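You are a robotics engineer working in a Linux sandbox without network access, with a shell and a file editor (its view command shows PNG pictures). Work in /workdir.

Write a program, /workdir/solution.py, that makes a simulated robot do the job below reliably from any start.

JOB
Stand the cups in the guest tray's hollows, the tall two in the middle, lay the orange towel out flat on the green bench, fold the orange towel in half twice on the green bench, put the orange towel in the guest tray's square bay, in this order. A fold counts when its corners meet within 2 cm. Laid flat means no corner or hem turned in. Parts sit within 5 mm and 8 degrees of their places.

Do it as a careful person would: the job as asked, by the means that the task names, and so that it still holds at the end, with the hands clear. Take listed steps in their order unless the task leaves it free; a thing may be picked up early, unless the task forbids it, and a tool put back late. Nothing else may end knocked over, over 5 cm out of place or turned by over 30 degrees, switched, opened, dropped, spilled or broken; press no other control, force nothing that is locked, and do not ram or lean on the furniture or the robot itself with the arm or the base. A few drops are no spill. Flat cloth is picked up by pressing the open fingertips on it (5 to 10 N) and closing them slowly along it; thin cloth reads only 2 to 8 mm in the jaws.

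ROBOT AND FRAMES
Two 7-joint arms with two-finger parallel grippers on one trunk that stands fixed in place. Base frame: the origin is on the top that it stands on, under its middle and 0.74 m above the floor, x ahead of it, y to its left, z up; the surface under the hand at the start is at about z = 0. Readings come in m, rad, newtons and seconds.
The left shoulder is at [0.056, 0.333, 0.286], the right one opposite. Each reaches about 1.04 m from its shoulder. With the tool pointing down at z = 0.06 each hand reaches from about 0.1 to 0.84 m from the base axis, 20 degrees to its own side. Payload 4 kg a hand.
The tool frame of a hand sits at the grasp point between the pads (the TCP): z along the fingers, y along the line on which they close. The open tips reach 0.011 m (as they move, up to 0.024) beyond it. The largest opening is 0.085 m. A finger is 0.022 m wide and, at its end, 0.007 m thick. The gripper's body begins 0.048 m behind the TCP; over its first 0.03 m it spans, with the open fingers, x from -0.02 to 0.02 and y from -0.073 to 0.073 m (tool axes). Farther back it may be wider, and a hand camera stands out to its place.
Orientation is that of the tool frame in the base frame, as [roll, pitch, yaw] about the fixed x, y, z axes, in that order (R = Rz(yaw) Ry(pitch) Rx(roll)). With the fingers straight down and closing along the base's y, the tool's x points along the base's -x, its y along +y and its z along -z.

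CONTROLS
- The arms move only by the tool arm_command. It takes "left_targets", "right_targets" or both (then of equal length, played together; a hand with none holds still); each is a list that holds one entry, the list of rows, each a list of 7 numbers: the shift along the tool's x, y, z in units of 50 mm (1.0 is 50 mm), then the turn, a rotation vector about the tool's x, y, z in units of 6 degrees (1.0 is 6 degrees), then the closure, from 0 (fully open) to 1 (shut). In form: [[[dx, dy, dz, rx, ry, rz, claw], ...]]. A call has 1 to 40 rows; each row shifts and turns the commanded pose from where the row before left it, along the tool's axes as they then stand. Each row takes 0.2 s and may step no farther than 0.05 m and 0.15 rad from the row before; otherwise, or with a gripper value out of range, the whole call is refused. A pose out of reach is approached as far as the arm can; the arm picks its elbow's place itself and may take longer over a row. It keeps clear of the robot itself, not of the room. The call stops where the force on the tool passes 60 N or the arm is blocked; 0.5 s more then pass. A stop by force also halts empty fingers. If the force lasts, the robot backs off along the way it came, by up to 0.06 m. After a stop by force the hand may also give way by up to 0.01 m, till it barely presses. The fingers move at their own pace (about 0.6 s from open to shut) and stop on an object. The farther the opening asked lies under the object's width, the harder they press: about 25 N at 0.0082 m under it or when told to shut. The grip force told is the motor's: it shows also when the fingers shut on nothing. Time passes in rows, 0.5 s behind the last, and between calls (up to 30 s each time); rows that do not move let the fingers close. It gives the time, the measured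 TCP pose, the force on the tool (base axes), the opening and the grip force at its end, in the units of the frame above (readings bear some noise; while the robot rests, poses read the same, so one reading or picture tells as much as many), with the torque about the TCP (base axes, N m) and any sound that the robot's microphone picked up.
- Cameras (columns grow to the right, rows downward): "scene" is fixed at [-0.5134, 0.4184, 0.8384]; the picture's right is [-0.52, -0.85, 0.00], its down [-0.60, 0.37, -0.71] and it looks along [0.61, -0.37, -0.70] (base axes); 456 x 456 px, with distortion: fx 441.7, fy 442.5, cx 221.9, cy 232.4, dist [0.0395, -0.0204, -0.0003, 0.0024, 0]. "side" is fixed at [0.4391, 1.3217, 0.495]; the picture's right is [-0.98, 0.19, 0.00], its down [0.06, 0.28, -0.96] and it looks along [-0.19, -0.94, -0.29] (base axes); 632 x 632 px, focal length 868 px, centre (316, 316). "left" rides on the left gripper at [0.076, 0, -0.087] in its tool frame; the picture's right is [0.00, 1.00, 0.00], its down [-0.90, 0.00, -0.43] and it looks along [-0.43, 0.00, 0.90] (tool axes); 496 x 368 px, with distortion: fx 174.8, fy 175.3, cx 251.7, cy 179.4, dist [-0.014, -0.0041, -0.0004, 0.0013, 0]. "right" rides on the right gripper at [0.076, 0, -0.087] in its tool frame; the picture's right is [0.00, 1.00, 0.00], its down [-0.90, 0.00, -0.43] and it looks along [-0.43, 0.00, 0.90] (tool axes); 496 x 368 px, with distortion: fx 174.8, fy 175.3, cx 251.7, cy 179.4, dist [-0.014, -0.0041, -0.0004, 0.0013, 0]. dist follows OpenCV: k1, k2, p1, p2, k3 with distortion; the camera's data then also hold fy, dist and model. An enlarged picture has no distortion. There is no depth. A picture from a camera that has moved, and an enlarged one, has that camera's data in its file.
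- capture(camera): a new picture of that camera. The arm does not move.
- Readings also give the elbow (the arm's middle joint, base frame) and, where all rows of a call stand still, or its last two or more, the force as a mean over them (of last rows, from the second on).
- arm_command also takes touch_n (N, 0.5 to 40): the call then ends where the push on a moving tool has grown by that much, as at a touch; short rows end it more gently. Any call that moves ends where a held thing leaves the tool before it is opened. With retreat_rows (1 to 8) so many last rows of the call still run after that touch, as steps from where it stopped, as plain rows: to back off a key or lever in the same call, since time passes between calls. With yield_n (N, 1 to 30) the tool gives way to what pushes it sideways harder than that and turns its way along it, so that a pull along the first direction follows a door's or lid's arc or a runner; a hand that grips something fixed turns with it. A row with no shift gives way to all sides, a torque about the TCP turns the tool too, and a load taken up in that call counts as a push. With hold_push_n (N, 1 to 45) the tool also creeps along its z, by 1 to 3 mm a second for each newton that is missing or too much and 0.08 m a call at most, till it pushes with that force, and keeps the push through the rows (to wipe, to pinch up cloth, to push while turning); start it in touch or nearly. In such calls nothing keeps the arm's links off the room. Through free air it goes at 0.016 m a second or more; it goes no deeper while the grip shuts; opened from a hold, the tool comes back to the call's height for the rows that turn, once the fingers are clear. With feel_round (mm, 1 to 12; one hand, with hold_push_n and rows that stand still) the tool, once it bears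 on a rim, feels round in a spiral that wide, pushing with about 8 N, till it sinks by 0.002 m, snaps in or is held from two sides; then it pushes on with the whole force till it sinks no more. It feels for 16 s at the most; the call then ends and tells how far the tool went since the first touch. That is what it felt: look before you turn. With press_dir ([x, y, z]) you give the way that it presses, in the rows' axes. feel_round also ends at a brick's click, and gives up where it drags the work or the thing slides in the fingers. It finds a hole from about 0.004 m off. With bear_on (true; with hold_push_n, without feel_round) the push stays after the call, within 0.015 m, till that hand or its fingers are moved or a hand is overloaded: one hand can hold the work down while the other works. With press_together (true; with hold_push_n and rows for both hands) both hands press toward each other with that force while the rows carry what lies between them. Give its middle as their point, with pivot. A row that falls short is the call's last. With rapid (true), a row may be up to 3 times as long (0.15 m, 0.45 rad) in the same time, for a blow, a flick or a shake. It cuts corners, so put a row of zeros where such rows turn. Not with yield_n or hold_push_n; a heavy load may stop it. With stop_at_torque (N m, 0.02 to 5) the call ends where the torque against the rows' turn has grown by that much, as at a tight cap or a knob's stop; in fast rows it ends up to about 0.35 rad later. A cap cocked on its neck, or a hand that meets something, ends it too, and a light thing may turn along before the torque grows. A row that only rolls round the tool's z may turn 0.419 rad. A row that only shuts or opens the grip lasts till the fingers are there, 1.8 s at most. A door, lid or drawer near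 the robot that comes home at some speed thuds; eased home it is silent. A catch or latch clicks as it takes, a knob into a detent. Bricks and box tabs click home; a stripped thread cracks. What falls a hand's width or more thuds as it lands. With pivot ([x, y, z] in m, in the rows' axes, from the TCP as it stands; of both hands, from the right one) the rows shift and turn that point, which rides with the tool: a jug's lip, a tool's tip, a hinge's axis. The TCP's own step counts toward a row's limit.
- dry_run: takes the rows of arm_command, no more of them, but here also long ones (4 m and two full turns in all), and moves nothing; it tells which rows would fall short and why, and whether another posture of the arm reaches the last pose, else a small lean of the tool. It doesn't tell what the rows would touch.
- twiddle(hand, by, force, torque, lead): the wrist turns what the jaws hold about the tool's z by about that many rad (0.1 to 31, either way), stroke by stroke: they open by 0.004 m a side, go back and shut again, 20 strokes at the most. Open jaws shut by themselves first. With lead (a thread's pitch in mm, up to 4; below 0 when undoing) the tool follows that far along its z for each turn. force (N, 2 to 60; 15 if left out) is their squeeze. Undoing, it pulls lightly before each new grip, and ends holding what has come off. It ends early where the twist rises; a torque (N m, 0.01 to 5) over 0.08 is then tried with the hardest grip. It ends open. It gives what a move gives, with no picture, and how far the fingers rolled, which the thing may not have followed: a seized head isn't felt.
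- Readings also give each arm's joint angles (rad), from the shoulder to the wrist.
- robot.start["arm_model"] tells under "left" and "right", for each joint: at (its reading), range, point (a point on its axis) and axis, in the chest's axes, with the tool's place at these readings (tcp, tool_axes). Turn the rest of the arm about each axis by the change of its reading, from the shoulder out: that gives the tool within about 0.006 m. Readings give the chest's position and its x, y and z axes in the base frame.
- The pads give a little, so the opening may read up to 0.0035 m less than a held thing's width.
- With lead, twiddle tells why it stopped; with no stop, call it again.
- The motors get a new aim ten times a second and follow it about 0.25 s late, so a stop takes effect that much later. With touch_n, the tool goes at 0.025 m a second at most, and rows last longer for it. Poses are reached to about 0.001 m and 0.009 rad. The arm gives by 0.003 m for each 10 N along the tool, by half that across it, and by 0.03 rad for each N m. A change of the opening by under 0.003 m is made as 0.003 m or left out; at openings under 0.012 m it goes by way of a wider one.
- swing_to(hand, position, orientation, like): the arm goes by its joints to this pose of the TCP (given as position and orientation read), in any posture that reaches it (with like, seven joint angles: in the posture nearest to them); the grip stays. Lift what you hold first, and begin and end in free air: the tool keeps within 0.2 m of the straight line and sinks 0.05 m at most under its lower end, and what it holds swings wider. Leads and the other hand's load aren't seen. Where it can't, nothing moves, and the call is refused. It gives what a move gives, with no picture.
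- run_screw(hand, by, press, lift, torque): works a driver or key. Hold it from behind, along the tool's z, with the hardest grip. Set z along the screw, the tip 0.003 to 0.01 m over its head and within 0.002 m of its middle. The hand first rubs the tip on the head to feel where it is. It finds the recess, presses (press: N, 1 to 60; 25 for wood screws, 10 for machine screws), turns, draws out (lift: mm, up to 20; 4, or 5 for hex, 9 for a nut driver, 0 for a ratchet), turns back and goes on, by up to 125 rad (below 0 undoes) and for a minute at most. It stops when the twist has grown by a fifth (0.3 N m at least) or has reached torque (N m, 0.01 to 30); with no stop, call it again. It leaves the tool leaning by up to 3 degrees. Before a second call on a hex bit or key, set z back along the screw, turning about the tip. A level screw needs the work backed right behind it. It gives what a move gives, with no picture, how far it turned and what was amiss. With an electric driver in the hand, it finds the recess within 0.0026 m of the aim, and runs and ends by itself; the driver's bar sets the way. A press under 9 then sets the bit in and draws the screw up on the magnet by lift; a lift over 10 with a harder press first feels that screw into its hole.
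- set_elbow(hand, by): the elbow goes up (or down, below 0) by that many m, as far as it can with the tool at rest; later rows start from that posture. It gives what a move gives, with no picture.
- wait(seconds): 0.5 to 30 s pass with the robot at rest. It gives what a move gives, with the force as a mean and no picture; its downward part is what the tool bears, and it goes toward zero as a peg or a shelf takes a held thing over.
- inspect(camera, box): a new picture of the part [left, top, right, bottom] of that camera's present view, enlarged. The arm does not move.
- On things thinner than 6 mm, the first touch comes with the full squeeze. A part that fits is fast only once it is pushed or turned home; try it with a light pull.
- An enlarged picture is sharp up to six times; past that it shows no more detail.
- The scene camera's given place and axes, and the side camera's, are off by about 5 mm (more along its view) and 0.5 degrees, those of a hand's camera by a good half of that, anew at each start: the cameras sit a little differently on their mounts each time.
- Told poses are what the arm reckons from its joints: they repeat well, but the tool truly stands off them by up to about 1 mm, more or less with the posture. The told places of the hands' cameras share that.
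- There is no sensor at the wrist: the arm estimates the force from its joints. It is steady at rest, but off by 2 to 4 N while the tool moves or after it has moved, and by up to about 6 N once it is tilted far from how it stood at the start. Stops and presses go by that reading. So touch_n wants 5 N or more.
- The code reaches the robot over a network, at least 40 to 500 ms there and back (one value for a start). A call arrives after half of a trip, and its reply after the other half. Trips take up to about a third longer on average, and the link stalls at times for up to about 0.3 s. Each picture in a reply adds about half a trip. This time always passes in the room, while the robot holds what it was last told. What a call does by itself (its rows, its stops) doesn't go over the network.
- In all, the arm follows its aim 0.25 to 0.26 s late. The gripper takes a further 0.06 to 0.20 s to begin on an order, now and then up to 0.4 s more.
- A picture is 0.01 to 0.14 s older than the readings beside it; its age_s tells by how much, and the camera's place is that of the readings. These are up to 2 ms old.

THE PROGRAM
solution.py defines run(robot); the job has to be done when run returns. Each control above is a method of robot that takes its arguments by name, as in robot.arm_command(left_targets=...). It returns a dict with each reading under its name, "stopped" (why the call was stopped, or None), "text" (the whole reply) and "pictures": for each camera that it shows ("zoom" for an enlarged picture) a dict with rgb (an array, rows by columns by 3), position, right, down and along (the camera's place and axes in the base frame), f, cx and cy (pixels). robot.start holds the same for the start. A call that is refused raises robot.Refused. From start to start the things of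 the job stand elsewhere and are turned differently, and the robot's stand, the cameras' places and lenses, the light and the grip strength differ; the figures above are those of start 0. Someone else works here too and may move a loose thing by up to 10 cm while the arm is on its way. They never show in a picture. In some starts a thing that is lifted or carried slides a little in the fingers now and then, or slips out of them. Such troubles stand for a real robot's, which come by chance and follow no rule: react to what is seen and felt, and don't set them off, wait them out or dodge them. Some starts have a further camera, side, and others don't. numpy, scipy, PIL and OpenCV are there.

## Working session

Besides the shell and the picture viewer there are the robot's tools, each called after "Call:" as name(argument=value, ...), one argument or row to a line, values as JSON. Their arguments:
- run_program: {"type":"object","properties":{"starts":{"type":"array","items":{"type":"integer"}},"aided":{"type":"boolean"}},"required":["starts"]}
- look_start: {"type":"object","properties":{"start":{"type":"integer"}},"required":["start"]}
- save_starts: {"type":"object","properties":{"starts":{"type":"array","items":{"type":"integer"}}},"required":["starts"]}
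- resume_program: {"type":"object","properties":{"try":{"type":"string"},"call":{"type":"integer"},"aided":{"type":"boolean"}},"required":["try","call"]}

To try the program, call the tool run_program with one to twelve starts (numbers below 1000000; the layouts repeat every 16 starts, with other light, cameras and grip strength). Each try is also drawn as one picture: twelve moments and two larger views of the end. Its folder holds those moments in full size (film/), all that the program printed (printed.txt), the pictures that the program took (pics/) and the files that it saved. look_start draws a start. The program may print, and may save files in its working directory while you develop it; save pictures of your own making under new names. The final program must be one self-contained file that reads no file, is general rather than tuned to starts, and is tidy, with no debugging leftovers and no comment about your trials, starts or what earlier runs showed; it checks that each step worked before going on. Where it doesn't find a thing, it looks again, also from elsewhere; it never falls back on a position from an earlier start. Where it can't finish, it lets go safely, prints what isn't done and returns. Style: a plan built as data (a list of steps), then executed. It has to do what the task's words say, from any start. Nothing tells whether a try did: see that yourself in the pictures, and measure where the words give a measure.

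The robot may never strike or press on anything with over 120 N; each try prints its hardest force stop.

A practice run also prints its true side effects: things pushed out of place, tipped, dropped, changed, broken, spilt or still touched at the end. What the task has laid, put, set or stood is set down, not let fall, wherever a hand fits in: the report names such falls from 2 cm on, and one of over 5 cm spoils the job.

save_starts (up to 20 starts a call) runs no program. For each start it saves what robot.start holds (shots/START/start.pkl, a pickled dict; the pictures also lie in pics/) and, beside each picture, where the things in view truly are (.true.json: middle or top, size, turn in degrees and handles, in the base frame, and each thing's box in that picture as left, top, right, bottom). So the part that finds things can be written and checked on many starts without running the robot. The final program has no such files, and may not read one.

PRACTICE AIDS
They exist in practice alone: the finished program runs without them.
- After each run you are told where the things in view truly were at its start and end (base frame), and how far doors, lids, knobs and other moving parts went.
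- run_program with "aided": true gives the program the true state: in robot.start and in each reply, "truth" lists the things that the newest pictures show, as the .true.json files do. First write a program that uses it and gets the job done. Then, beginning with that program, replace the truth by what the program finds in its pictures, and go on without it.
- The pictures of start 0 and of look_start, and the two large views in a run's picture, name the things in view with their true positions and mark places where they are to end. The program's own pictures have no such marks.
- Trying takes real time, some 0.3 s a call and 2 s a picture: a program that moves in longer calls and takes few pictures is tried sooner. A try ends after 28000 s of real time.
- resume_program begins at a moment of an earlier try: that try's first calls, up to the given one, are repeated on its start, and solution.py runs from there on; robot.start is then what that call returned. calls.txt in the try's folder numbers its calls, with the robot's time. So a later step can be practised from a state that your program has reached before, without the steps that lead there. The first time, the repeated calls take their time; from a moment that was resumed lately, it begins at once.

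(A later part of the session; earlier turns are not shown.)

Call:
run_program(
  starts=[33,34,35,36,37,39,41,42,43,44,46,48],
  aided=true,
)

```text
start 33: the program ran to its end; ended at 262 s after 84 calls; force stops 0; side effects: none; picture: runs/049_start33/film.png
truly, at the start (base frame, m): low tasting cup middle [0.133, 0.248, 0.014], turned -149.0 degrees; tall aroma cup middle [0.181, -0.034, 0.025], turned 55.0 degrees; tall aroma cup middle [0.242, 0.065, 0.025], turned -85.0 degrees; low tasting cup middle [0.092, 0.129, 0.014], turned 173.0 degrees; orange towel middle [0.336, -0.192, 0.019], its own corners [[0.345, -0.106, 0.002], [0.309, -0.172, 0.001], [0.254, -0.239, 0.002], [0.456, -0.179, 0.016]], 23% lying open; green bench top [0.345, -0.195, 0.0], turned -90.0 degrees; guest tray's square bay top [0.452, 0.23, 0.006], turned -90.0 degrees; guest tray middle [0.42, 0.23, 0.009], turned -90.0 degrees; red tape gun middle [0.253, 0.552, 0.029], turned 5.0 degrees
truly, at the end (base frame, m): low tasting cup middle [0.133, 0.248, 0.014], turned -149.0 degrees; tall aroma cup middle [0.181, -0.034, 0.025], turned 55.0 degrees; tall aroma cup middle [0.15, 0.04, 0.017], turned 176.0 degrees; low tasting cup middle [0.092, 0.129, 0.014], turned 173.0 degrees; orange towel middle [0.458, -0.156, 0.01], its own corners [[0.283, -0.159, 0.001], [0.527, -0.163, 0.045], [0.58, -0.203, 0.001], [0.457, -0.155, 0.002]], 34% lying open; green bench top [0.345, -0.195, 0.0], turned -90.0 degrees; guest tray's square bay top [0.452, 0.23, 0.006], turned -90.0 degrees; folded teal t-shirt middle [0.33, -0.61, 0.031], turned -89.0 degrees; folded teal t-shirt middle [0.34, -0.606, 0.01], turned -91.0 degrees; teal t-shirt middle [0.629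, -0.624, 0.032], its own corners (two of the hem, then the upper outer ends) [[0.611, -0.685, 0.007], [0.606, -0.625, 0.006], [0.609, -0.542, 0.006], [0.662, -0.693, 0.006]], the middle of its top edge [0.649, -0.57, 0.011], 22% lying open; bamboo basket middle [0.62, -0.63, 0.03], turned -90.0 degrees
truly, parts that move: brown carton right top flap turns from 90 (shut) to 0 (open) degrees: -0 at the start, -0 to -0 on the way, -0 at the end; brown carton back top flap turns from 90 (shut) to 0 (open) degrees: 0 at the start, 0 to 0 on the way, 0 at the end; brown carton right wall turns from 90 (shut) to 0 (open) degrees: 2 at the start, 2 to 2 on the way, 2 at the end; brown carton back wall turns from 90 (shut) to 0 (open) degrees: 178 at the start, 178 to 178 on the way, 178 at the end; brown carton back bottom flap turns from 90 (shut) to 0 (open) degrees: 0 at the start, 0 to 0 on the way, 0 at the end

start 34: the program ran to its end; ended at 241 s after 83 calls; force stops 0; side effects: none; picture: runs/049_start34/film.png
truly, at the start (base frame, m): low tasting cup middle [0.198, 0.125, 0.014], turned -149.0 degrees; tall aroma cup middle [0.091, 0.174, 0.025], turned 32.0 degrees; tall aroma cup middle [0.287, 0.072, 0.025], turned 93.0 degrees; low tasting cup middle [0.204, 0.282, 0.014], turned 76.0 degrees; orange towel middle [0.385, -0.156, 0.018], its own corners [[0.338, -0.055, 0.001], [0.353, -0.145, 0.001], [0.357, -0.294, 0.002], [0.469, -0.095, 0.021]], 23% lying open; green bench top [0.345, -0.195, 0.0], turned -90.0 degrees; guest tray's square bay top [0.452, 0.23, 0.006], turned -90.0 degrees; guest tray middle [0.42, 0.23, 0.009], turned -90.0 degrees; red tape gun middle [0.254, 0.552, 0.029], turned 5.0 degrees
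truly, at the end (base frame, m): low tasting cup middle [0.198, 0.125, 0.014], turned -149.0 degrees; tall aroma cup middle [0.091, 0.174, 0.025], turned 32.0 degrees; tall aroma cup middle [0.29, 0.079, 0.025], turned 84.0 degrees; low tasting cup middle [0.204, 0.282, 0.014], turned 76.0 degrees; orange towel middle [0.451, 0.226, 0.011], its own corners [[0.523, 0.181, 0.018], [0.521, 0.165, 0.007], [0.528, 0.169, 0.009], [0.521, 0.169, 0.011]], 27% lying open; green bench top [0.345, -0.195, 0.0], turned -90.0 degrees; guest tray's square bay top [0.453, 0.23, 0.006], turned -90.0 degrees; guest tray middle [0.421, 0.23, 0.009], turned -90.0 degrees; folded teal t-shirt middle [0.33, -0.61, 0.031], turned -89.0 degrees; folded teal t-shirt middle [0.34, -0.606, 0.01], turned -91.0 degrees; teal t-shirt middle [0.629, -0.624, 0.032], its own corners (two of the hem, then the upper outer ends) [[0.611, -0.685, 0.007], [0.605, -0.625, 0.006], [0.609, -0.542, 0.006], [0.662, -0.693, 0.006]], the middle of its top edge [0.649, -0.57, 0.011], 22% lying open; bamboo basket middle [0.62, -0.63, 0.03], turned -90.0 degrees; red tape gun middle [0.254, 0.552, 0.029], turned 5.0 degrees
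truly, parts that move: brown carton right top flap turns from 90 (shut) to 0 (open) degrees: -0 at the start, -0 to -0 on the way, -0 at the end; brown carton back top flap turns from 90 (shut) to 0 (open) degrees: 0 at the start, 0 to 0 on the way, 0 at the end; brown carton right wall turns from 90 (shut) to 0 (open) degrees: 2 at the start, 2 to 2 on the way, 2 at the end; brown carton back wall turns from 90 (shut) to 0 (open) degrees: 178 at the start, 178 to 178 on the way, 178 at the end; brown carton back bottom flap turns from 90 (shut) to 0 (open) degrees: 0 at the start, 0 to 0 on the way, 0 at the end

start 35: the program ran to its end; ended at 273 s after 97 calls; force stops 0; side effects: none; picture: runs/049_start35/film.png
truly, at the start (base frame, m): low tasting cup middle [0.157, 0.306, 0.014], turned 104.0 degrees; tall aroma cup middle [0.23, 0.166, 0.025], turned 24.0 degrees; tall aroma cup middle [0.235, 0.059, 0.025], turned -28.0 degrees; low tasting cup middle [0.072, 0.091, 0.014], turned -93.0 degrees; orange towel middle [0.428, -0.257, 0.017], its own corners [[0.43, -0.169, 0.003], [0.402, -0.239, 0.001], [0.343, -0.33, 0.004], [0.536, -0.221, 0.013]], 25% lying open; green bench top [0.345, -0.195, 0.0], turned -90.0 degrees; guest tray's square bay top [0.452, 0.23, 0.006], turned -90.0 degrees; guest tray middle [0.42, 0.23, 0.009], turned -90.0 degrees; red tape gun middle [0.253, 0.552, 0.029], turned 5.0 degrees
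truly, at the end (base frame, m): low tasting cup middle [0.157, 0.306, 0.014], turned 104.0 degrees; tall aroma cup middle [0.23, 0.166, 0.025], turned 24.0 degrees; tall aroma cup middle [0.236, 0.06, 0.025], turned -25.0 degrees; low tasting cup middle [0.072, 0.091, 0.014], turned -93.0 degrees; orange towel middle [0.485, 0.222, 0.011], its own corners [[0.565, 0.18, 0.025], [0.553, 0.163, 0.007], [0.554, 0.165, 0.008], [0.554, 0.182, 0.009]], 26% lying open; green bench top [0.345, -0.195, 0.0], turned -90.0 degrees; guest tray's square bay top [0.464, 0.227, 0.006], turned -89.0 degrees; guest tray middle [0.432, 0.227, 0.009], turned -89.0 degrees; folded teal t-shirt middle [0.33, -0.61, 0.031], turned -89.0 degrees; folded teal t-shirt middle [0.34, -0.606, 0.01], turned -91.0 degrees; teal t-shirt middle [0.629, -0.624, 0.032], its own corners (two of the hem, then the upper outer ends) [[0.611, -0.685, 0.007], [0.606, -0.625, 0.006], [0.609, -0.542, 0.006], [0.662, -0.693, 0.006]], the middle of its top edge [0.649, -0.57, 0.011], 22% lying open; bamboo basket middle [0.62, -0.63, 0.03], turned -90.0 degrees; red tape gun middle [0.253, 0.552, 0.029], turned 5.0 degrees
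truly, parts that move: brown carton right top flap turns from 90 (shut) to 0 (open) degrees: -0 at the start, -0 to -0 on the way, -0 at the end; brown carton back top flap turns from 90 (shut) to 0 (open) degrees: 0 at the start, 0 to 0 on the way, 0 at the end; brown carton right wall turns from 90 (shut) to 0 (open) degrees: 2 at the start, 2 to 2 on the way, 2 at the end; brown carton back wall turns from 90 (shut) to 0 (open) degrees: 178 at the start, 178 to 178 on the way, 178 at the end

start 36: the program ran to its end; ended at 385 s after 135 calls; force stops 0; side effects: none; picture: runs/049_start36/film.png
truly, at the start (base frame, m): low tasting cup middle [0.155, 0.342, 0.014], turned 88.0 degrees; tall aroma cup middle [0.181, 0.006, 0.025], turned 109.0 degrees; tall aroma cup middle [0.198, 0.269, 0.025], turned -162.0 degrees; low tasting cup middle [0.084, 0.056, 0.014], turned 172.0 degrees; orange towel middle [0.407, -0.25, 0.018], its own corners [[0.402, -0.143, 0.001], [0.374, -0.229, 0.001], [0.336, -0.345, 0.019], [0.503, -0.209, 0.019]], 24% lying open; green bench top [0.345, -0.195, 0.0], turned -90.0 degrees; guest tray's square bay top [0.452, 0.23, 0.006], turned -90.0 degrees; guest tray middle [0.42, 0.23, 0.009], turned -90.0 degrees; red tape gun middle [0.253, 0.552, 0.029], turned 5.0 degrees
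truly, at the end (base frame, m): low tasting cup middle [0.155, 0.342, 0.014], turned 88.0 degrees; tall aroma cup middle [0.181, 0.006, 0.025], turned 109.0 degrees; tall aroma cup middle [0.198, 0.269, 0.025], turned -162.0 degrees; low tasting cup middle [0.084, 0.056, 0.014], turned 172.0 degrees; orange towel middle [0.431, 0.22, 0.011], its own corners [[0.352, 0.155, 0.007], [0.391, 0.203, 0.009], [0.365, 0.174, 0.007], [0.346, 0.171, 0.025]], 28% lying open; green bench top [0.345, -0.195, 0.0], turned -90.0 degrees; guest tray's square bay top [0.444, 0.226, 0.006], turned -92.0 degrees; guest tray middle [0.412, 0.227, 0.009], turned -92.0 degrees; folded teal t-shirt middle [0.33, -0.61, 0.031], turned -89.0 degrees; folded teal t-shirt middle [0.34, -0.606, 0.01], turned -91.0 degrees; teal t-shirt middle [0.629, -0.624, 0.032], its own corners (two of the hem, then the upper outer ends) [[0.611, -0.685, 0.007], [0.606, -0.625, 0.006], [0.609, -0.542, 0.006], [0.662, -0.693, 0.006]], the middle of its top edge [0.649, -0.57, 0.011], 22% lying open; bamboo basket middle [0.62, -0.63, 0.03], turned -90.0 degrees; red tape gun middle [0.253, 0.552, 0.029], turned 5.0 degrees
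truly, parts that move: brown carton right top flap turns from 90 (shut) to 0 (open) degrees: -0 at the start, -0 to -0 on the way, -0 at the end; brown carton back top flap turns from 90 (shut) to 0 (open) degrees: 0 at the start, 0 to 0 on the way, 0 at the end; brown carton right wall turns from 90 (shut) to 0 (open) degrees: 2 at the start, 2 to 2 on the way, 2 at the end; brown carton back wall turns from 90 (shut) to 0 (open) degrees: 178 at the start, 178 to 178 on the way, 178 at the end

start 37: the program ran to its end; ended at 326 s after 115 calls; force stops 0; side effects: none; picture: runs/049_start37/film.png
truly, at the start (base frame, m): low tasting cup middle [0.167, 0.231, 0.014], turned -67.0 degrees; tall aroma cup middle [0.241, 0.295, 0.025], turned -156.0 degrees; tall aroma cup middle [0.087, 0.063, 0.025], turned 104.0 degrees; low tasting cup middle [0.18, 0.015, 0.014], turned -177.0 degrees; orange towel middle [0.436, -0.2, 0.017], its own corners [[0.408, -0.12, 0.002], [0.406, -0.193, 0.001], [0.377, -0.263, 0.002], [0.547, -0.145, 0.017]], 24% lying open; green bench top [0.345, -0.195, 0.0], turned -90.0 degrees; guest tray's square bay top [0.452, 0.23, 0.006], turned -90.0 degrees; guest tray middle [0.42, 0.23, 0.009], turned -90.0 degrees; red tape gun middle [0.253, 0.552, 0.029], turned 5.0 degrees
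truly, at the end (base frame, m): low tasting cup middle [0.167, 0.231, 0.014], turned -67.0 degrees; tall aroma cup middle [0.241, 0.295, 0.025], turned -156.0 degrees; tall aroma cup middle [0.087, 0.063, 0.025], turned 104.0 degrees; low tasting cup middle [0.18, 0.015, 0.014], turned -177.0 degrees; orange towel middle [0.433, 0.206, 0.011], its own corners [[0.362, 0.151, 0.019], [0.364, 0.154, 0.009], [0.374, 0.151, 0.008], [0.352, 0.169, 0.031]], 27% lying open; green bench top [0.345, -0.195, 0.0], turned -90.0 degrees; guest tray's square bay top [0.452, 0.23, 0.006], turned -90.0 degrees; guest tray middle [0.42, 0.23, 0.009], turned -90.0 degrees; folded teal t-shirt middle [0.33, -0.61, 0.031], turned -89.0 degrees; folded teal t-shirt middle [0.34, -0.606, 0.01], turned -91.0 degrees; teal t-shirt middle [0.629, -0.624, 0.032], its own corners (two of the hem, then the upper outer ends) [[0.611, -0.685, 0.007], [0.606, -0.625, 0.006], [0.609, -0.542, 0.006], [0.662, -0.693, 0.006]], the middle of its top edge [0.649, -0.57, 0.011], 22% lying open; bamboo basket middle [0.62, -0.63, 0.03], turned -90.0 degrees; red tape gun middle [0.253, 0.552, 0.029], turned 5.0 degrees
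truly, parts that move: brown carton right top flap turns from 90 (shut) to 0 (open) degrees: -0 at the start, -0 to -0 on the way, -0 at the end; brown carton back top flap turns from 90 (shut) to 0 (open) degrees: 0 at the start, 0 to 0 on the way, 0 at the end; brown carton right wall turns from 90 (shut) to 0 (open) degrees: 2 at the start, 2 to 2 on the way, 2 at the end; brown carton back wall turns from 90 (shut) to 0 (open) degrees: 178 at the start, 178 to 178 on the way, 178 at the end

start 39: the program ran to its end; ended at 430 s after 142 calls; force stops 0; side effects: none; picture: runs/049_start39/film.png
truly, at the start (base frame, m): low tasting cup middle [0.118, 0.148, 0.014], turned 64.0 degrees; tall aroma cup middle [0.139, 0.065, 0.025], turned -74.0 degrees; tall aroma cup middle [0.193, 0.358, 0.025], turned 88.0 degrees; low tasting cup middle [0.233, 0.195, 0.014], turned 130.0 degrees; orange towel middle [0.408, -0.29, 0.015], its own corners [[0.433, -0.204, 0.003], [0.386, -0.268, 0.001], [0.307, -0.343, 0.002], [0.514, -0.266, 0.001]], 25% lying open; green bench top [0.345, -0.195, 0.0], turned -90.0 degrees; guest tray's square bay top [0.452, 0.23, 0.006], turned -90.0 degrees; guest tray middle [0.42, 0.23, 0.009], turned -90.0 degrees; red tape gun middle [0.253, 0.552, 0.029], turned 5.0 degrees
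truly, at the end (base frame, m): low tasting cup middle [0.118, 0.148, 0.014], turned 64.0 degrees; tall aroma cup middle [0.139, 0.065, 0.025], turned -74.0 degrees; tall aroma cup middle [0.193, 0.358, 0.025], turned 88.0 degrees; low tasting cup middle [0.233, 0.195, 0.014], turned 130.0 degrees; orange towel middle [0.453, 0.232, 0.011], its own corners [[0.522, 0.172, 0.025], [0.521, 0.169, 0.009], [0.517, 0.162, 0.007], [0.526, 0.185, 0.021]], 26% lying open; green bench top [0.345, -0.195, 0.0], turned -90.0 degrees; guest tray's square bay top [0.455, 0.23, 0.006], turned -90.0 degrees; guest tray middle [0.423, 0.229, 0.009], turned -90.0 degrees; folded teal t-shirt middle [0.33, -0.61, 0.031], turned -89.0 degrees; folded teal t-shirt middle [0.34, -0.606, 0.01], turned -91.0 degrees; teal t-shirt middle [0.629, -0.624, 0.032], its own corners (two of the hem, then the upper outer ends) [[0.611, -0.685, 0.007], [0.606, -0.625, 0.006], [0.609, -0.542, 0.006], [0.662, -0.693, 0.006]], the middle of its top edge [0.649, -0.57, 0.011], 22% lying open; bamboo basket middle [0.62, -0.63, 0.03], turned -90.0 degrees; red tape gun middle [0.253, 0.552, 0.029], turned 5.0 degrees
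truly, parts that move: brown carton right top flap turns from 90 (shut) to 0 (open) degrees: -0 at the start, -0 to -0 on the way, -0 at the end; brown carton back top flap turns from 90 (shut) to 0 (open) degrees: 0 at the start, 0 to 0 on the way, 0 at the end; brown carton right wall turns from 90 (shut) to 0 (open) degrees: 2 at the start, 2 to 2 on the way, 2 at the end; brown carton back wall turns from 90 (shut) to 0 (open) degrees: 178 at the start, 178 to 178 on the way, 178 at the end

start 41: the program ran to its end; ended at 300 s after 100 calls; force stops 0; side effects: none; picture: runs/049_start41/film.png
truly, at the start (base frame, m): low tasting cup middle [0.191, 0.261, 0.014], turned -74.0 degrees; tall aroma cup middle [-0.001, 0.462, 0.025], turned 96.0 degrees; tall aroma cup middle [0.106, 0.231, 0.025], turned -10.0 degrees; low tasting cup middle [0.167, 0.39, 0.014], turned 50.0 degrees; orange towel middle [0.414, -0.021, 0.017], its own corners [[0.418, 0.065, 0.002], [0.388, -0.004, 0.001], [0.333, -0.101, 0.004], [0.522, 0.005, 0.018]], 23% lying open; green bench top [0.295, -0.045, 0.0], turned -90.0 degrees; guest tray's square bay top [0.402, 0.38, 0.006], turned -90.0 degrees; red tape gun middle [0.203, 0.702, 0.029], turned 5.0 degrees; guest tray middle [0.37, 0.38, 0.009], turned -90.0 degrees; leaflet middle [0.553, 0.925, 0.133], turned -90.0 degrees
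truly, at the end (base frame, m): low tasting cup middle [0.191, 0.261, 0.014], turned -74.0 degrees; tall aroma cup middle [-0.001, 0.462, 0.025], turned 96.0 degrees; tall aroma cup middle [0.106, 0.231, 0.025], turned -10.0 degrees; low tasting cup middle [0.167, 0.39, 0.014], turned 50.0 degrees; orange towel middle [0.405, 0.392, 0.012], its own corners [[0.457, 0.317, 0.013], [0.475, 0.333, 0.007], [0.478, 0.334, 0.01], [0.48, 0.349, 0.012]], 25% lying open; green bench top [0.295, -0.045, 0.0], turned -90.0 degrees; guest tray's square bay top [0.405, 0.379, 0.006], turned -90.0 degrees; guest tray middle [0.373, 0.379, 0.009], turned -90.0 degrees; folded teal t-shirt middle [0.28, -0.46, 0.031], turned -89.0 degrees; folded teal t-shirt middle [0.29, -0.456, 0.01], turned -91.0 degrees; teal t-shirt middle [0.579, -0.474, 0.032], its own corners (two of the hem, then the upper outer ends) [[0.561, -0.535, 0.007], [0.555, -0.475, 0.006], [0.559, -0.392, 0.006], [0.612, -0.543, 0.006]], the middle of its top edge [0.599, -0.42, 0.011], 22% lying open; bamboo basket middle [0.57, -0.48, 0.03], turned -90.0 degrees; red tape gun middle [0.203, 0.702, 0.029], turned 5.0 degrees

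start 42: the program ran to its end; ended at 242 s after 83 calls; force stops 0; side effects: none; picture: runs/049_start42/film.png
truly, at the start (base frame, m): low tasting cup middle [0.239, 0.305, 0.014], turned 94.0 degrees; tall aroma cup middle [0.233, 0.245, 0.025], turned -179.0 degrees; tall aroma cup middle [0.215, 0.121, 0.025], turned -152.0 degrees; low tasting cup middle [0.048, 0.151, 0.014], turned 37.0 degrees; orange towel middle [0.375, -0.149, 0.015], its own corners [[0.401, -0.065, 0.002], [0.353, -0.127, 0.001], [0.272, -0.215, 0.001], [0.481, -0.138, 0.002]], 24% lying open; green bench top [0.345, -0.195, 0.0], turned -90.0 degrees; guest tray's square bay top [0.452, 0.23, 0.006], turned -90.0 degrees; guest tray middle [0.42, 0.23, 0.009], turned -90.0 degrees; red tape gun middle [0.253, 0.552, 0.029], turned 5.0 degrees
truly, at the end (base frame, m): low tasting cup middle [0.239, 0.305, 0.014], turned 94.0 degrees; tall aroma cup middle [0.233, 0.245, 0.025], turned -179.0 degrees; tall aroma cup middle [0.215, 0.121, 0.025], turned -152.0 degrees; low tasting cup middle [0.048, 0.151, 0.014], turned 37.0 degrees; orange towel middle [0.441, 0.221, 0.011], its own corners [[0.506, 0.165, 0.015], [0.494, 0.141, 0.007], [0.497, 0.138, 0.009], [0.493, 0.15, 0.013]], 27% lying open; green bench top [0.345, -0.195, 0.0], turned -90.0 degrees; guest tray's square bay top [0.452, 0.23, 0.006], turned -90.0 degrees; guest tray middle [0.42, 0.23, 0.009], turned -90.0 degrees; folded teal t-shirt middle [0.33, -0.61, 0.031], turned -89.0 degrees; folded teal t-shirt middle [0.34, -0.606, 0.01], turned -91.0 degrees; teal t-shirt middle [0.629, -0.624, 0.032], its own corners (two of the hem, then the upper outer ends) [[0.611, -0.685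, 0.007], [0.606, -0.625, 0.006], [0.609, -0.542, 0.006], [0.662, -0.693, 0.006]], the middle of its top edge [0.649, -0.57, 0.011], 22% lying open; bamboo basket middle [0.62, -0.63, 0.03], turned -90.0 degrees; red tape gun middle [0.253, 0.552, 0.029], turned 5.0 degrees
truly, parts that move: brown carton right top flap turns from 90 (shut) to 0 (open) degrees: -0 at the start, -0 to -0 on the way, -0 at the end; brown carton back top flap turns from 90 (shut) to 0 (open) degrees: 0 at the start, 0 to 0 on the way, 0 at the end; brown carton right wall turns from 90 (shut) to 0 (open) degrees: 2 at the start, 2 to 2 on the way, 2 at the end; brown carton back wall turns from 90 (shut) to 0 (open) degrees: 178 at the start, 178 to 178 on the way, 178 at the end; brown carton right bottom flap turns from 90 (shut) to 0 (open) degrees: -0 at the start, -0 to -0 on the way, -0 at the end; brown carton back bottom flap turns from 90 (shut) to 0 (open) degrees: 0 at the start, 0 to 0 on the way, 0 at the end

start 43: the program ran to its end; ended at 260 s after 85 calls; force stops 0; side effects: none; picture: runs/049_start43/film.png
truly, at the start (base frame, m): low tasting cup middle [0.223, 0.268, 0.014], turned 44.0 degrees; tall aroma cup middle [0.183, 0.14, 0.025], turned 34.0 degrees; tall aroma cup middle [0.124, 0.246, 0.025], turned -144.0 degrees; low tasting cup middle [0.176, 0.352, 0.014], turned 161.0 degrees; orange towel middle [0.395, -0.206, 0.016], its own corners [[0.389, -0.121, 0.002], [0.363, -0.194, 0.001], [0.32, -0.302, 0.004], [0.495, -0.159, 0.002]], 25% lying open; green bench top [0.345, -0.145, 0.0], turned -90.0 degrees; guest tray's square bay top [0.452, 0.28, 0.006], turned -90.0 degrees; guest tray middle [0.42, 0.28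, 0.009], turned -90.0 degrees; red tape gun middle [0.254, 0.602, 0.029], turned 5.0 degrees
truly, at the end (base frame, m): low tasting cup middle [0.223, 0.268, 0.014], turned 44.0 degrees; tall aroma cup middle [0.183, 0.14, 0.025], turned 34.0 degrees; tall aroma cup middle [0.124, 0.246, 0.025], turned -144.0 degrees; low tasting cup middle [0.176, 0.352, 0.014], turned 161.0 degrees; orange towel middle [0.451, 0.286, 0.011], its own corners [[0.522, 0.226, 0.017], [0.518, 0.231, 0.007], [0.526, 0.231, 0.008], [0.526, 0.227, 0.01]], 26% lying open; green bench top [0.345, -0.145, 0.0], turned -90.0 degrees; guest tray's square bay top [0.452, 0.28, 0.006], turned -90.0 degrees; guest tray middle [0.42, 0.28, 0.009], turned -90.0 degrees; folded teal t-shirt middle [0.33, -0.56, 0.031], turned -89.0 degrees; folded teal t-shirt middle [0.34, -0.556, 0.01], turned -91.0 degrees; teal t-shirt middle [0.629, -0.574, 0.032], its own corners (two of the hem, then the upper outer ends) [[0.611, -0.635, 0.007], [0.605, -0.575, 0.006], [0.609, -0.492, 0.006], [0.662, -0.643, 0.006]], the middle of its top edge [0.649, -0.52, 0.011], 22% lying open; bamboo basket middle [0.62, -0.58, 0.03], turned -90.0 degrees; red tape gun middle [0.254, 0.602, 0.029], turned 5.0 degrees
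truly, parts that move: brown carton right top flap turns from 90 (shut) to 0 (open) degrees: -0 at the start, -0 to -0 on the way, -0 at the end; brown carton right wall turns from 90 (shut) to 0 (open) degrees: 2 at the start, 2 to 2 on the way, 2 at the end; brown carton back top flap turns from 90 (shut) to 0 (open) degrees: 0 at the start, 0 to 0 on the way, 0 at the end

start 44: the program ran to its end; ended at 322 s after 106 calls; force stops 0; side effects: none; picture: runs/049_start44/film.png
truly, at the start (base frame, m): low tasting cup middle [0.135, 0.227, 0.014], turned -33.0 degrees; tall aroma cup middle [0.118, 0.045, 0.025], turned -142.0 degrees; tall aroma cup middle [0.281, 0.07, 0.025], turned -12.0 degrees; low tasting cup middle [0.179, 0.119, 0.014], turned -94.0 degrees; orange towel middle [0.443, -0.153, 0.02], its own corners [[0.441, -0.059, 0.002], [0.41, -0.131, 0.001], [0.374, -0.215, 0.001], [0.563, -0.137, 0.011]], 23% lying open; green bench top [0.345, -0.195, 0.0], turned -90.0 degrees; guest tray's square bay top [0.452, 0.23, 0.006], turned -90.0 degrees; guest tray middle [0.42, 0.23, 0.009], turned -90.0 degrees; red tape gun middle [0.253, 0.552, 0.029], turned 5.0 degrees
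truly, at the end (base frame, m): low tasting cup middle [0.135, 0.227, 0.014], turned -33.0 degrees; tall aroma cup middle [0.118, 0.045, 0.025], turned -142.0 degrees; tall aroma cup middle [0.279, 0.094, 0.025], turned -21.0 degrees; low tasting cup middle [0.179, 0.119, 0.014], turned -94.0 degrees; orange towel middle [0.43, 0.219, 0.012], its own corners [[0.34, 0.168, 0.023], [0.362, 0.177, 0.009], [0.371, 0.167, 0.008], [0.345, 0.174, 0.024]], 28% lying open; green bench top [0.345, -0.195, 0.0], turned -90.0 degrees; guest tray's square bay top [0.45, 0.23, 0.006], turned -90.0 degrees; guest tray middle [0.418, 0.23, 0.009], turned -90.0 degrees; folded teal t-shirt middle [0.33, -0.61, 0.031], turned -89.0 degrees; folded teal t-shirt middle [0.34, -0.606, 0.01], turned -91.0 degrees; teal t-shirt middle [0.629, -0.624, 0.032], its own corners (two of the hem, then the upper outer ends) [[0.611, -0.685, 0.007], [0.606, -0.625, 0.006], [0.609, -0.542, 0.006], [0.662, -0.693, 0.006]], the middle of its top edge [0.649, -0.57, 0.011], 22% lying open; bamboo basket middle [0.62, -0.63, 0.03], turned -90.0 degrees; red tape gun middle [0.253, 0.552, 0.029], turned 5.0 degrees
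truly, parts that move: brown carton right top flap turns from 90 (shut) to 0 (open) degrees: -0 at the start, -0 to -0 on the way, -0 at the end; brown carton back top flap turns from 90 (shut) to 0 (open) degrees: 0 at the start, 0 to 0 on the way, 0 at the end; brown carton right wall turns from 90 (shut) to 0 (open) degrees: 2 at the start, 2 to 2 on the way, 2 at the end; brown carton back wall turns from 90 (shut) to 0 (open) degrees: 178 at the start, 178 to 178 on the way, 178 at the end

start 46: the program ran to its end; ended at 318 s after 116 calls; force stops 0; side effects: none; picture: runs/049_start46/film.png
truly, at the start (base frame, m): low tasting cup middle [0.164, 0.329, 0.014], turned 55.0 degrees; tall aroma cup middle [0.222, 0.184, 0.025], turned 141.0 degrees; tall aroma cup middle [0.168, 0.004, 0.025], turned -2.0 degrees; low tasting cup middle [0.08, 0.18, 0.014], turned -170.0 degrees; orange towel middle [0.441, -0.165, 0.018], its own corners [[0.443, -0.073, 0.003], [0.412, -0.139, 0.001], [0.368, -0.224, 0.004], [0.56, -0.156, 0.016]], 24% lying open; green bench top [0.345, -0.195, 0.0], turned -90.0 degrees; guest tray's square bay top [0.452, 0.23, 0.006], turned -90.0 degrees; guest tray middle [0.42, 0.23, 0.009], turned -90.0 degrees; red tape gun middle [0.253, 0.552, 0.029], turned 5.0 degrees
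truly, at the end (base frame, m): low tasting cup middle [0.164, 0.329, 0.014], turned 55.0 degrees; tall aroma cup middle [0.222, 0.184, 0.025], turned 141.0 degrees; tall aroma cup middle [0.168, 0.004, 0.025], turned -2.0 degrees; low tasting cup middle [0.08, 0.18, 0.014], turned -170.0 degrees; orange towel middle [0.446, 0.225, 0.011], its own corners [[0.511, 0.169, 0.018], [0.509, 0.153, 0.007], [0.511, 0.153, 0.008], [0.511, 0.173, 0.017]], 27% lying open; green bench top [0.345, -0.195, 0.0], turned -90.0 degrees; guest tray's square bay top [0.452, 0.23, 0.006], turned -90.0 degrees; guest tray middle [0.42, 0.23, 0.009], turned -90.0 degrees; folded teal t-shirt middle [0.33, -0.61, 0.031], turned -89.0 degrees; folded teal t-shirt middle [0.34, -0.606, 0.01], turned -91.0 degrees; teal t-shirt middle [0.629, -0.624, 0.032], its own corners (two of the hem, then the upper outer ends) [[0.611, -0.685, 0.007], [0.606, -0.625, 0.006], [0.609, -0.542, 0.006], [0.662, -0.693, 0.006]], the middle of its top edge [0.649, -0.57, 0.011], 22% lying open; bamboo basket middle [0.62, -0.63, 0.03], turned -90.0 degrees; red tape gun middle [0.253, 0.552, 0.029], turned 5.0 degrees
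truly, parts that move: brown carton right top flap turns from 90 (shut) to 0 (open) degrees: -0 at the start, -0 to -0 on the way, -0 at the end; brown carton back top flap turns from 90 (shut) to 0 (open) degrees: 0 at the start, 0 to 0 on the way, 0 at the end; brown carton right wall turns from 90 (shut) to 0 (open) degrees: 2 at the start, 2 to 2 on the way, 2 at the end; brown carton back wall turns from 90 (shut) to 0 (open) degrees: 178 at the start, 178 to 178 on the way, 178 at the end; brown carton right bottom flap turns from 90 (shut) to 0 (open) degrees: -0 at the start, -0 to -0 on the way, -0 at the end

start 48: the program ran to its end; ended at 234 s after 84 calls; force stops 0; side effects: none; picture: runs/049_start48/film.png
truly, at the start (base frame, m): low tasting cup middle [0.213, 0.237, 0.014], turned -147.0 degrees; tall aroma cup middle [0.025, 0.18, 0.025], turned -79.0 degrees; tall aroma cup middle [0.1, 0.132, 0.025], turned 3.0 degrees; low tasting cup middle [0.183, 0.085, 0.014], turned -44.0 degrees; orange towel middle [0.408, -0.195, 0.019], its own corners [[0.423, -0.109, 0.002], [0.378, -0.175, 0.001], [0.329, -0.248, 0.001], [0.531, -0.185, 0.01]], 24% lying open; green bench top [0.345, -0.195, 0.0], turned -90.0 degrees; guest tray's square bay top [0.452, 0.23, 0.006], turned -90.0 degrees; guest tray middle [0.42, 0.23, 0.009], turned -90.0 degrees; red tape gun middle [0.254, 0.552, 0.029], turned 5.0 degrees
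truly, at the end (base frame, m): low tasting cup middle [0.213, 0.237, 0.014], turned -147.0 degrees; tall aroma cup middle [0.025, 0.18, 0.025], turned -79.0 degrees; tall aroma cup middle [0.1, 0.132, 0.025], turned 3.0 degrees; low tasting cup middle [0.183, 0.085, 0.014], turned -44.0 degrees; orange towel middle [0.447, 0.227, 0.01], its own corners [[0.504, 0.163, 0.016], [0.509, 0.155, 0.007], [0.508, 0.16, 0.01], [0.5, 0.155, 0.015]], 26% lying open; green bench top [0.345, -0.195, 0.0], turned -90.0 degrees; guest tray's square bay top [0.452, 0.23, 0.006], turned -90.0 degrees; guest tray middle [0.42, 0.23, 0.009], turned -90.0 degrees; folded teal t-shirt middle [0.33, -0.61, 0.031], turned -89.0 degrees; folded teal t-shirt middle [0.34, -0.606, 0.01], turned -91.0 degrees; teal t-shirt middle [0.629, -0.624, 0.032], its own corners (two of the hem, then the upper outer ends) [[0.611, -0.685, 0.007], [0.605, -0.625, 0.006], [0.609, -0.542, 0.006], [0.662, -0.693, 0.006]], the middle of its top edge [0.649, -0.57, 0.011], 22% lying open; bamboo basket middle [0.62, -0.63, 0.03], turned -90.0 degrees; red tape gun middle [0.254, 0.552, 0.029], turned 5.0 degrees
truly, parts that move: brown carton right top flap turns from 90 (shut) to 0 (open) degrees: -0 at the start, -0 to -0 on the way, -0 at the end; brown carton back top flap turns from 90 (shut) to 0 (open) degrees: 0 at the start, 0 to 0 on the way, 0 at the end; brown carton right wall turns from 90 (shut) to 0 (open) degrees: 2 at the start, 2 to 2 on the way, 2 at the end; brown carton back wall turns from 90 (shut) to 0 (open) degrees: 178 at the start, 178 to 178 on the way, 178 at the end; brown carton right bottom flap turns from 90 (shut) to 0 (open) degrees: -0 at the start, -0 to -0 on the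 way, -0 at the end; brown carton back bottom flap turns from 90 (shut) to 0 (open) degrees: 0 at the start, 0 to 0 on the way, 0 at the end
```

```bash
cd /workdir; python3 dev/trk.py 049;  python3 dev/rs.py 5 360 049 >/dev/null
```

```text
049_start33
049_start34
  fold1    [5, -1, 5] [1, -4, 9]
    SIZE [279, 140, 282, 138] [2, 4, 6, 1]
    VAR 0.0 0.028
    HELD [0.0029]
  2        [483, -212, 1] [6, -2, 2] [0, -5, 2] [-2, 4, 16] top 0.033 gap 17/10
    SIZE [139, 135, 142, 143] [1, 4, 6, 4]
  viewed   [483, -212, 1] [6, -2, 2] [0, -5, 2] [-2, 4, 16] top 0.033 gap 17/10
  combed   [482, -214, 1] [6, -1, 2] [0, -5, 2] [-1, 4, 14] top 0.031 gap 15/9
  2        [482, -214, 1] [6, -1, 2] [0, -5, 2] [-1, 4, 14] top 0.031 gap 15/9
    SIZE [140, 136, 142, 143] [1, 4, 6, 5]
    VAR 0.033
    HELD [0.0036]
  pinched  [489, -215, 1] [5, -2, 2] [0, -5, 2] [0, 5, 14] top 0.026 gap 16/10
  bay      [522, 164, 7] [7, 5, 2] [0, 5, 4] [2, 17, 12] top 0.029 gap 21/17
    SIZE [139, 142, 147, 142] [3, 8, 5, 3]
    BAY [-2, -6] [0, -5] 7
  viewed   [522, 164, 7] [7, 5, 2] [0, 5, 4] [2, 17, 12] top 0.029 gap 21/17
  combed   [521, 165, 7] [7, 4, 2] [0, 4, 4] [2, 16, 11] top 0.029 gap 20/16
049_start35
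  fold1    [4, -1, 2] [1, -6, 3]
    SIZE [134, 277, 139, 280] [0, 1, 5, 6]
    VAR 0.8 0.028
    HELD [0.0029]
  2        [483, -215, 1] [3, -1, 1] [6, 7, 4] [5, 5, 14] top 0.023 gap 16/9
    SIZE [139, 139, 140, 134] [3, 2, 5, 2]
  viewed   [483, -215, 1] [3, -1, 1] [6, 7, 4] [5, 5, 14] top 0.023 gap 16/9
  combed   [483, -215, 1] [3, -1, 1] [6, 7, 4] [5, 4, 12] top 0.023 gap 14/9
  2        [483, -215, 1] [3, -1, 1] [6, 7, 4] [5, 4, 12] top 0.023 gap 14/9
    SIZE [140, 138, 141, 135] [2, 2, 4, 3]
    VAR 0.04
    HELD [0.0112]
  pinched  [481, -221, 1] [4, -1, 2] [7, 6, 3] [7, 4, 11] top 0.025 gap 14/9
  2        [482, -219, 1] [3, -2, 1] [7, 6, 4] [8, 6, 11] top 0.02 gap 15/10
    SIZE [140, 142, 135, 138] [1, 7, 1, 4]
    VAR 0.04
    HELD [0.0108]
  pinched  [480, -224, 1] [3, -1, 1] [7, 6, 4] [13, 11, 12] top 0.026 gap 21/17
  2        [481, -225, 1] [3, -1, 1] [8, 8, 4] [16, 15, 13] top 0.02 gap 25/22
    SIZE [140, 154, 135, 134] [1, 16, 1, 4]
    VAR 0.04
    HELD [0.0056]
  pinched  [479, -230, 1] [3, -2, 1] [9, 7, 4] [17, 15, 13] top 0.031 gap 26/23
  bay      [535, 172, 7] [2, 1, 1] [6, 15, 4] [6, 23, 19] top 0.031 gap 30/24
    SIZE [133, 140, 156, 135] [3, 2, 16, 2]
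    BAY [10, -2] [12, 0] 12
  viewed   [535, 172, 7] [2, 1, 1] [6, 15, 4] [6, 23, 19] top 0.031 gap 30/24
  combed   [553, 163, 7] [1, 2, 1] [1, 19, 2] [12, 17, 18] top 0.027 gap 28/21
049_start36
  fold1    [21, 37, 1] [-6, -3, 14]
    SIZE [276, 137, 275, 138] [10, 1, 1, 5]
    VAR 0.0 0.014
    HELD [0.0031]
  2        [390, -271, 1] [11, 39, 1] [-2, -19, 0] [-1, 3, 11] top 0.028 gap 59/59
    SIZE [138, 147, 137, 146] [5, 5, 12, 4]
  viewed   [390, -271, 1] [11, 39, 1] [-2, -19, 0] [-1, 3, 11] top 0.028 gap 59/59
  combed   [374, -314, 1] [5, 41, 1] [0, -21, 0] [-16, -4, 2] top 0.021 gap 62/62
  2        [374, -314, 1] [5, 41, 1] [0, -21, 0] [-16, -4, 2] top 0.021 gap 62/62
    SIZE [133, 146, 152, 148] [1, 17, 18, 2]
    VAR 0.025
    HELD [0.0074]
  pinched  [383, -320, 1] [2, 41, 2] [1, -20, 0] [-16, -5, 8] top 0.025 gap 61/61
  bay      [377, 179, 7] [25, 30, 2] [-12, -20, 0] [-14, 6, 10] top 0.029 gap 62/62
    SIZE [151, 151, 148, 136] [11, 16, 3, 1]
    BAY [-11, -9] [-10, -3] -10
  viewed   [377, 179, 7] [25, 30, 2] [-12, -20, 0] [-14, 6, 10] top 0.029 gap 62/62
  combed   [365, 174, 7] [26, 29, 2] [-13, -19, 0] [-19, -3, 18] top 0.028 gap 62/62
049_start37
  fold1    [-10, 4, 0] [-9, 3, 1]
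    SIZE [138, 275, 138, 271] [4, 7, 1, 1]
    VAR 0.8 0.014
    HELD [0.0027]
  2        [392, -275, 3] [-10, 1, 1] [-3, -4, 19] [1, 12, 24] top 0.027 gap 28/16
    SIZE [138, 124, 137, 137] [3, 1, 3, 2]
  viewed   [392, -275, 3] [-10, 1, 1] [-3, -4, 19] [1, 12, 24] top 0.027 gap 28/16
  combed   [378, -294, 2] [-10, 0, 2] [-6, -8, 16] [-8, 1, 23] top 0.025 gap 24/10
  2        [378, -294, 2] [-10, 0, 2] [-6, -8, 16] [-8, 1, 23] top 0.025 gap 24/10
    SIZE [138, 134, 135, 136] [3, 1, 3, 2]
    VAR 0.033
    HELD [0.0036]
  pinched  [375, -303, 2] [-10, 1, 2] [-7, -8, 16] [-13, 9, 19] top 0.028 gap 25/18
  bay      [388, 161, 9] [-9, 3, 1] [-10, 2, 16] [-7, 22, 22] top 0.031 gap 32/23
    SIZE [131, 139, 139, 138] [2, 7, 2, 2]
    BAY [-1, -6] [-2, -6] -5
  viewed   [388, 161, 9] [-9, 3, 1] [-10, 2, 16] [-7, 22, 22] top 0.031 gap 32/23
  combed   [374, 151, 8] [-10, 3, 1] [-12, 0, 11] [-22, 18, 23] top 0.031 gap 37/28
049_start39
  fold1    [-2, 8, 15] [6, -3, 1]
    SIZE [278, 128, 276, 139] [1, 3, 6, 2]
    VAR 0.8 0.028
    HELD [0.0032]
  2        [463, -267, 1] [5, 6, 7] [4, 1, 27] [9, 13, 33] top 0.034 gap 37/16
    SIZE [140, 144, 131, 137] [8, 2, 1, 2]
  viewed   [463, -267, 1] [5, 6, 7] [4, 1, 27] [9, 13, 33] top 0.034 gap 37/16
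  combed   [462, -269, 1] [5, 2, 1] [5, -1, 16] [12, 5, 16] top 0.023 gap 21/13
  2        [462, -269, 1] [5, 2, 1] [5, -1, 16] [12, 5, 16] top 0.023 gap 21/13
    SIZE [138, 143, 137, 137] [7, 3, 1, 2]
    VAR 0.025
    HELD [0.004]
  pinched  [455, -275, 1] [5, 2, 1] [6, 0, 19] [17, 10, 14] top 0.034 gap 24/20
  bay      [516, 162, 7] [4, 7, 3] [5, 11, 18] [9, 23, 14] top 0.031 gap 28/25
    SIZE [132, 136, 149, 141] [0, 4, 12, 3]
    BAY [4, -1] [1, 2] 4
  viewed   [516, 162, 7] [4, 7, 3] [5, 11, 18] [9, 23, 14] top 0.031 gap 28/25
  combed   [517, 162, 7] [4, 7, 2] [5, 10, 18] [9, 23, 14] top 0.031 gap 28/25
049_start41
  fold1    [2, -6, 5] [-13, 9, 0]
    SIZE [135, 273, 135, 282] [10, 2, 6, 12]
    VAR 0.8 0.014
    HELD [0.0027]
  2        [464, -124, 1] [3, -7, 3] [-14, -26, 0] [5, -2, 5] top 0.031 gap 31/31
    SIZE [142, 136, 132, 137] [10, 19, 2, 3]
  viewed   [464, -124, 1] [3, -7, 3] [-14, -26, 0] [5, -2, 5] top 0.031 gap 31/31
  combed   [463, -125, 1] [3, -7, 3] [-14, -27, 2] [6, -3, 5] top 0.03 gap 31/31
  2        [463, -125, 1] [3, -7, 3] [-14, -27, 2] [6, -3, 5] top 0.03 gap 31/31
    SIZE [142, 137, 134, 137] [8, 19, 2, 3]
    VAR 0.04
    HELD [0.0055]
  pinched  [461, -133, 1] [2, -7, 3] [-16, -23, 2] [6, 3, 4] top 0.036 gap 34/34
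  bay      [474, 335, 7] [3, 2, 5] [-17, -17, 6] [5, 17, 5] top 0.034 gap 41/40
    SIZE [137, 146, 137, 133] [7, 19, 2, 1]
    BAY [6, 6] [2, 13] -1
  viewed   [474, 335, 7] [3, 2, 5] [-17, -17, 6] [5, 17, 5] top 0.034 gap 41/40
  combed   [475, 333, 7] [3, 1, 3] [-18, -16, 6] [5, 16, 5] top 0.033 gap 39/39
049_start42
  fold1    [4, -5, 3] [5, -7, 4]
    SIZE [274, 138, 279, 136] [1, 4, 7, 1]
    VAR 0.0 0.028
    HELD [0.0036]
  2        [485, -216, 1] [4, -4, 2] [0, 0, 6] [-1, 4, 14] top 0.017 gap 15/9
    SIZE [138, 141, 139, 138] [5, 1, 5, 1]
  viewed   [485, -216, 1] [4, -4, 2] [0, 0, 6] [-1, 4, 14] top 0.017 gap 15/9
  combed   [484, -215, 1] [4, -5, 2] [0, -1, 6] [0, 2, 12] top 0.016 gap 13/8
  2        [484, -215, 1] [4, -5, 2] [0, -1, 6] [0, 2, 12] top 0.016 gap 13/8
    SIZE [139, 141, 139, 138] [5, 1, 4, 3]
    VAR 0.025
    HELD [0.0024]
  pinched  [470, -234, 1] [4, -5, 2] [0, 1, 7] [11, 18, 10] top 0.025 gap 25/24
  bay      [494, 141, 7] [3, -3, 3] [-1, 9, 6] [12, 25, 8] top 0.025 gap 30/29
    SIZE [142, 150, 150, 136] [3, 10, 2, 1]
    BAY [-12, -9] [-11, -9] -5
  viewed   [494, 141, 7] [3, -3, 3] [-1, 9, 6] [12, 25, 8] top 0.025 gap 30/29
  combed   [494, 141, 7] [3, -3, 2] [-1, 9, 6] [12, 24, 8] top 0.026 gap 29/28
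049_start43
  fold1    [6, -7, 3] [4, -5, 2]
    SIZE [132, 272, 138, 279] [2, 0, 4, 6]
    VAR 0.8 0.028
    HELD [0.0032]
  2        [484, -157, 1] [6, -6, 1] [5, -14, 1] [-3, -16, 11] top 0.025 gap 20/16
    SIZE [140, 136, 139, 138] [3, 5, 3, 3]
  viewed   [484, -157, 1] [6, -6, 1] [5, -14, 1] [-3, -16, 11] top 0.025 gap 20/16
  combed   [485, -156, 1] [6, -7, 1] [5, -15, 2] [-2, -18, 9] top 0.021 gap 20/18
  2        [485, -156, 1] [6, -7, 1] [5, -15, 2] [-2, -18, 9] top 0.021 gap 20/18
    SIZE [138, 139, 136, 139] [3, 3, 4, 3]
    VAR 0.033
    HELD [0.0048]
  pinched  [491, -158, 1] [6, -6, 1] [5, -14, 2] [-1, -17, 9] top 0.031 gap 19/17
  bay      [519, 229, 7] [7, 0, 1] [8, -4, 3] [4, -5, 10] top 0.025 gap 12/9
    SIZE [142, 142, 140, 136] [3, 5, 0, 2]
    BAY [2, 3] [0, 4] 5
  viewed   [519, 229, 7] [7, 0, 1] [8, -4, 3] [4, -5, 10] top 0.025 gap 12/9
  combed   [518, 231, 7] [8, 0, 1] [8, -4, 3] [4, -5, 10] top 0.024 gap 12/9
049_start44
  fold1    [-8, 5, 2] [-9, 2, 1]
    SIZE [140, 278, 137, 274] [4, 7, 2, 1]
    VAR 0.0 0.014
    HELD [0.0029]
  2        [380, -215, 1] [-8, 4, 0] [-8, -15, 5] [-4, -4, 7] top 0.023 gap 20/19
    SIZE [144, 138, 140, 140] [2, 1, 3, 7]
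  viewed   [380, -215, 1] [-8, 4, 0] [-8, -15, 5] [-4, -4, 7] top 0.023 gap 20/19
  combed   [367, -231, 1] [-7, 4, 0] [-22, -16, 0] [-23, -12, 6] top 0.025 gap 27/27
  2        [367, -231, 1] [-7, 4, 0] [-22, -16, 0] [-23, -12, 6] top 0.025 gap 27/27
    SIZE [138, 155, 156, 135] [2, 19, 2, 3]
    VAR 0.04
    HELD [0.0036]
  pinched  [366, -235, 1] [-8, 4, 0] [-22, -17, 0] [-24, -11, 5] top 0.023 gap 28/28
  bay      [378, 175, 7] [-9, 12, 1] [-27, 1, 17] [-25, 12, 18] top 0.025 gap 33/28
    SIZE [143, 164, 148, 137] [5, 25, 3, 5]
    BAY [-9, -10] [-11, -6] -18
  viewed   [378, 175, 7] [-9, 12, 1] [-27, 1, 17] [-25, 12, 18] top 0.025 gap 33/28
  combed   [371, 167, 8] [-9, 10, 1] [-31, 1, 15] [-26, 7, 16] top 0.029 gap 34/31
049_start46
  fold1    [-1, 0, 2] [-3, 3, 4]
    SIZE [277, 137, 274, 138] [0, 8, 9, 6]
    VAR 0.0 0.028
    HELD [0.0028]
  2        [487, -226, 1] [0, -2, 1] [-9, 12, 20] [-4, 12, 25] top 0.029 gap 28/17
    SIZE [139, 140, 134, 137] [3, 1, 5, 4]
  viewed   [487, -226, 1] [0, -2, 1] [-9, 12, 20] [-4, 12, 25] top 0.029 gap 28/17
  combed   [487, -227, 1] [3, 0, 1] [-3, 7, 12] [3, 5, 11] top 0.028 gap 14/9
  2        [487, -227, 1] [3, 0, 1] [-3, 7, 12] [3, 5, 11] top 0.028 gap 14/9
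    SIZE [139, 139, 134, 137] [3, 1, 2, 4]
    VAR 0.033
    HELD [0.0048]
  pinched  [481, -234, 1] [2, -1, 1] [4, 19, 13] [3, 16, 11] top 0.026 gap 23/20
  bay      [510, 154, 7] [2, 0, 0] [2, 16, 13] [1, 21, 11] top 0.031 gap 24/21
    SIZE [140, 146, 140, 139] [4, 2, 3, 2]
    BAY [-11, -3] [-5, -5] 0
  viewed   [510, 154, 7] [2, 0, 0] [2, 16, 13] [1, 21, 11] top 0.031 gap 24/21
  combed   [509, 153, 7] [2, 0, 1] [2, 16, 11] [2, 20, 10] top 0.031 gap 22/20
049_start48
  fold1    [-3, 7, 11] [-6, 0, 2]
    SIZE [139, 277, 135, 273] [0, 2, 4, 7]
    VAR 0.0 0.014
    HELD [0.0026]
  2        [484, -216, 1] [0, 8, 3] [-6, -2, 13] [-5, 6, 13] top 0.02 gap 15/12
    SIZE [139, 135, 135, 138] [4, 2, 3, 4]
  viewed   [484, -216, 1] [0, 8, 3] [-6, -2, 13] [-5, 6, 13] top 0.02 gap 15/12
  combed   [484, -215, 1] [1, 7, 3] [-4, -4, 9] [-2, 3, 10] top 0.02 gap 13/12
  2        [484, -215, 1] [1, 7, 3] [-4, -4, 9] [-2, 3, 10] top 0.02 gap 13/12
    SIZE [139, 136, 137, 138] [3, 1, 4, 4]
    VAR 0.025
    HELD [0.0026]
  pinched  [477, -223, 1] [1, 7, 3] [-5, -2, 11] [-1, 7, 10] top 0.032 gap 13/11
  bay      [509, 155, 7] [-1, 6, 3] [-10, 0, 8] [-7, 9, 9] top 0.031 gap 15/11
    SIZE [142, 147, 134, 131] [11, 1, 2, 1]
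    BAY [-5, -1] [-5, -2] -5
  viewed   [509, 155, 7] [-1, 6, 3] [-10, 0, 8] [-7, 9, 9] top 0.031 gap 15/11
  combed   [509, 155, 7] [-1, 5, 3] [-9, 0, 8] [-5, 8, 9] top 0.024 gap 13/9
```

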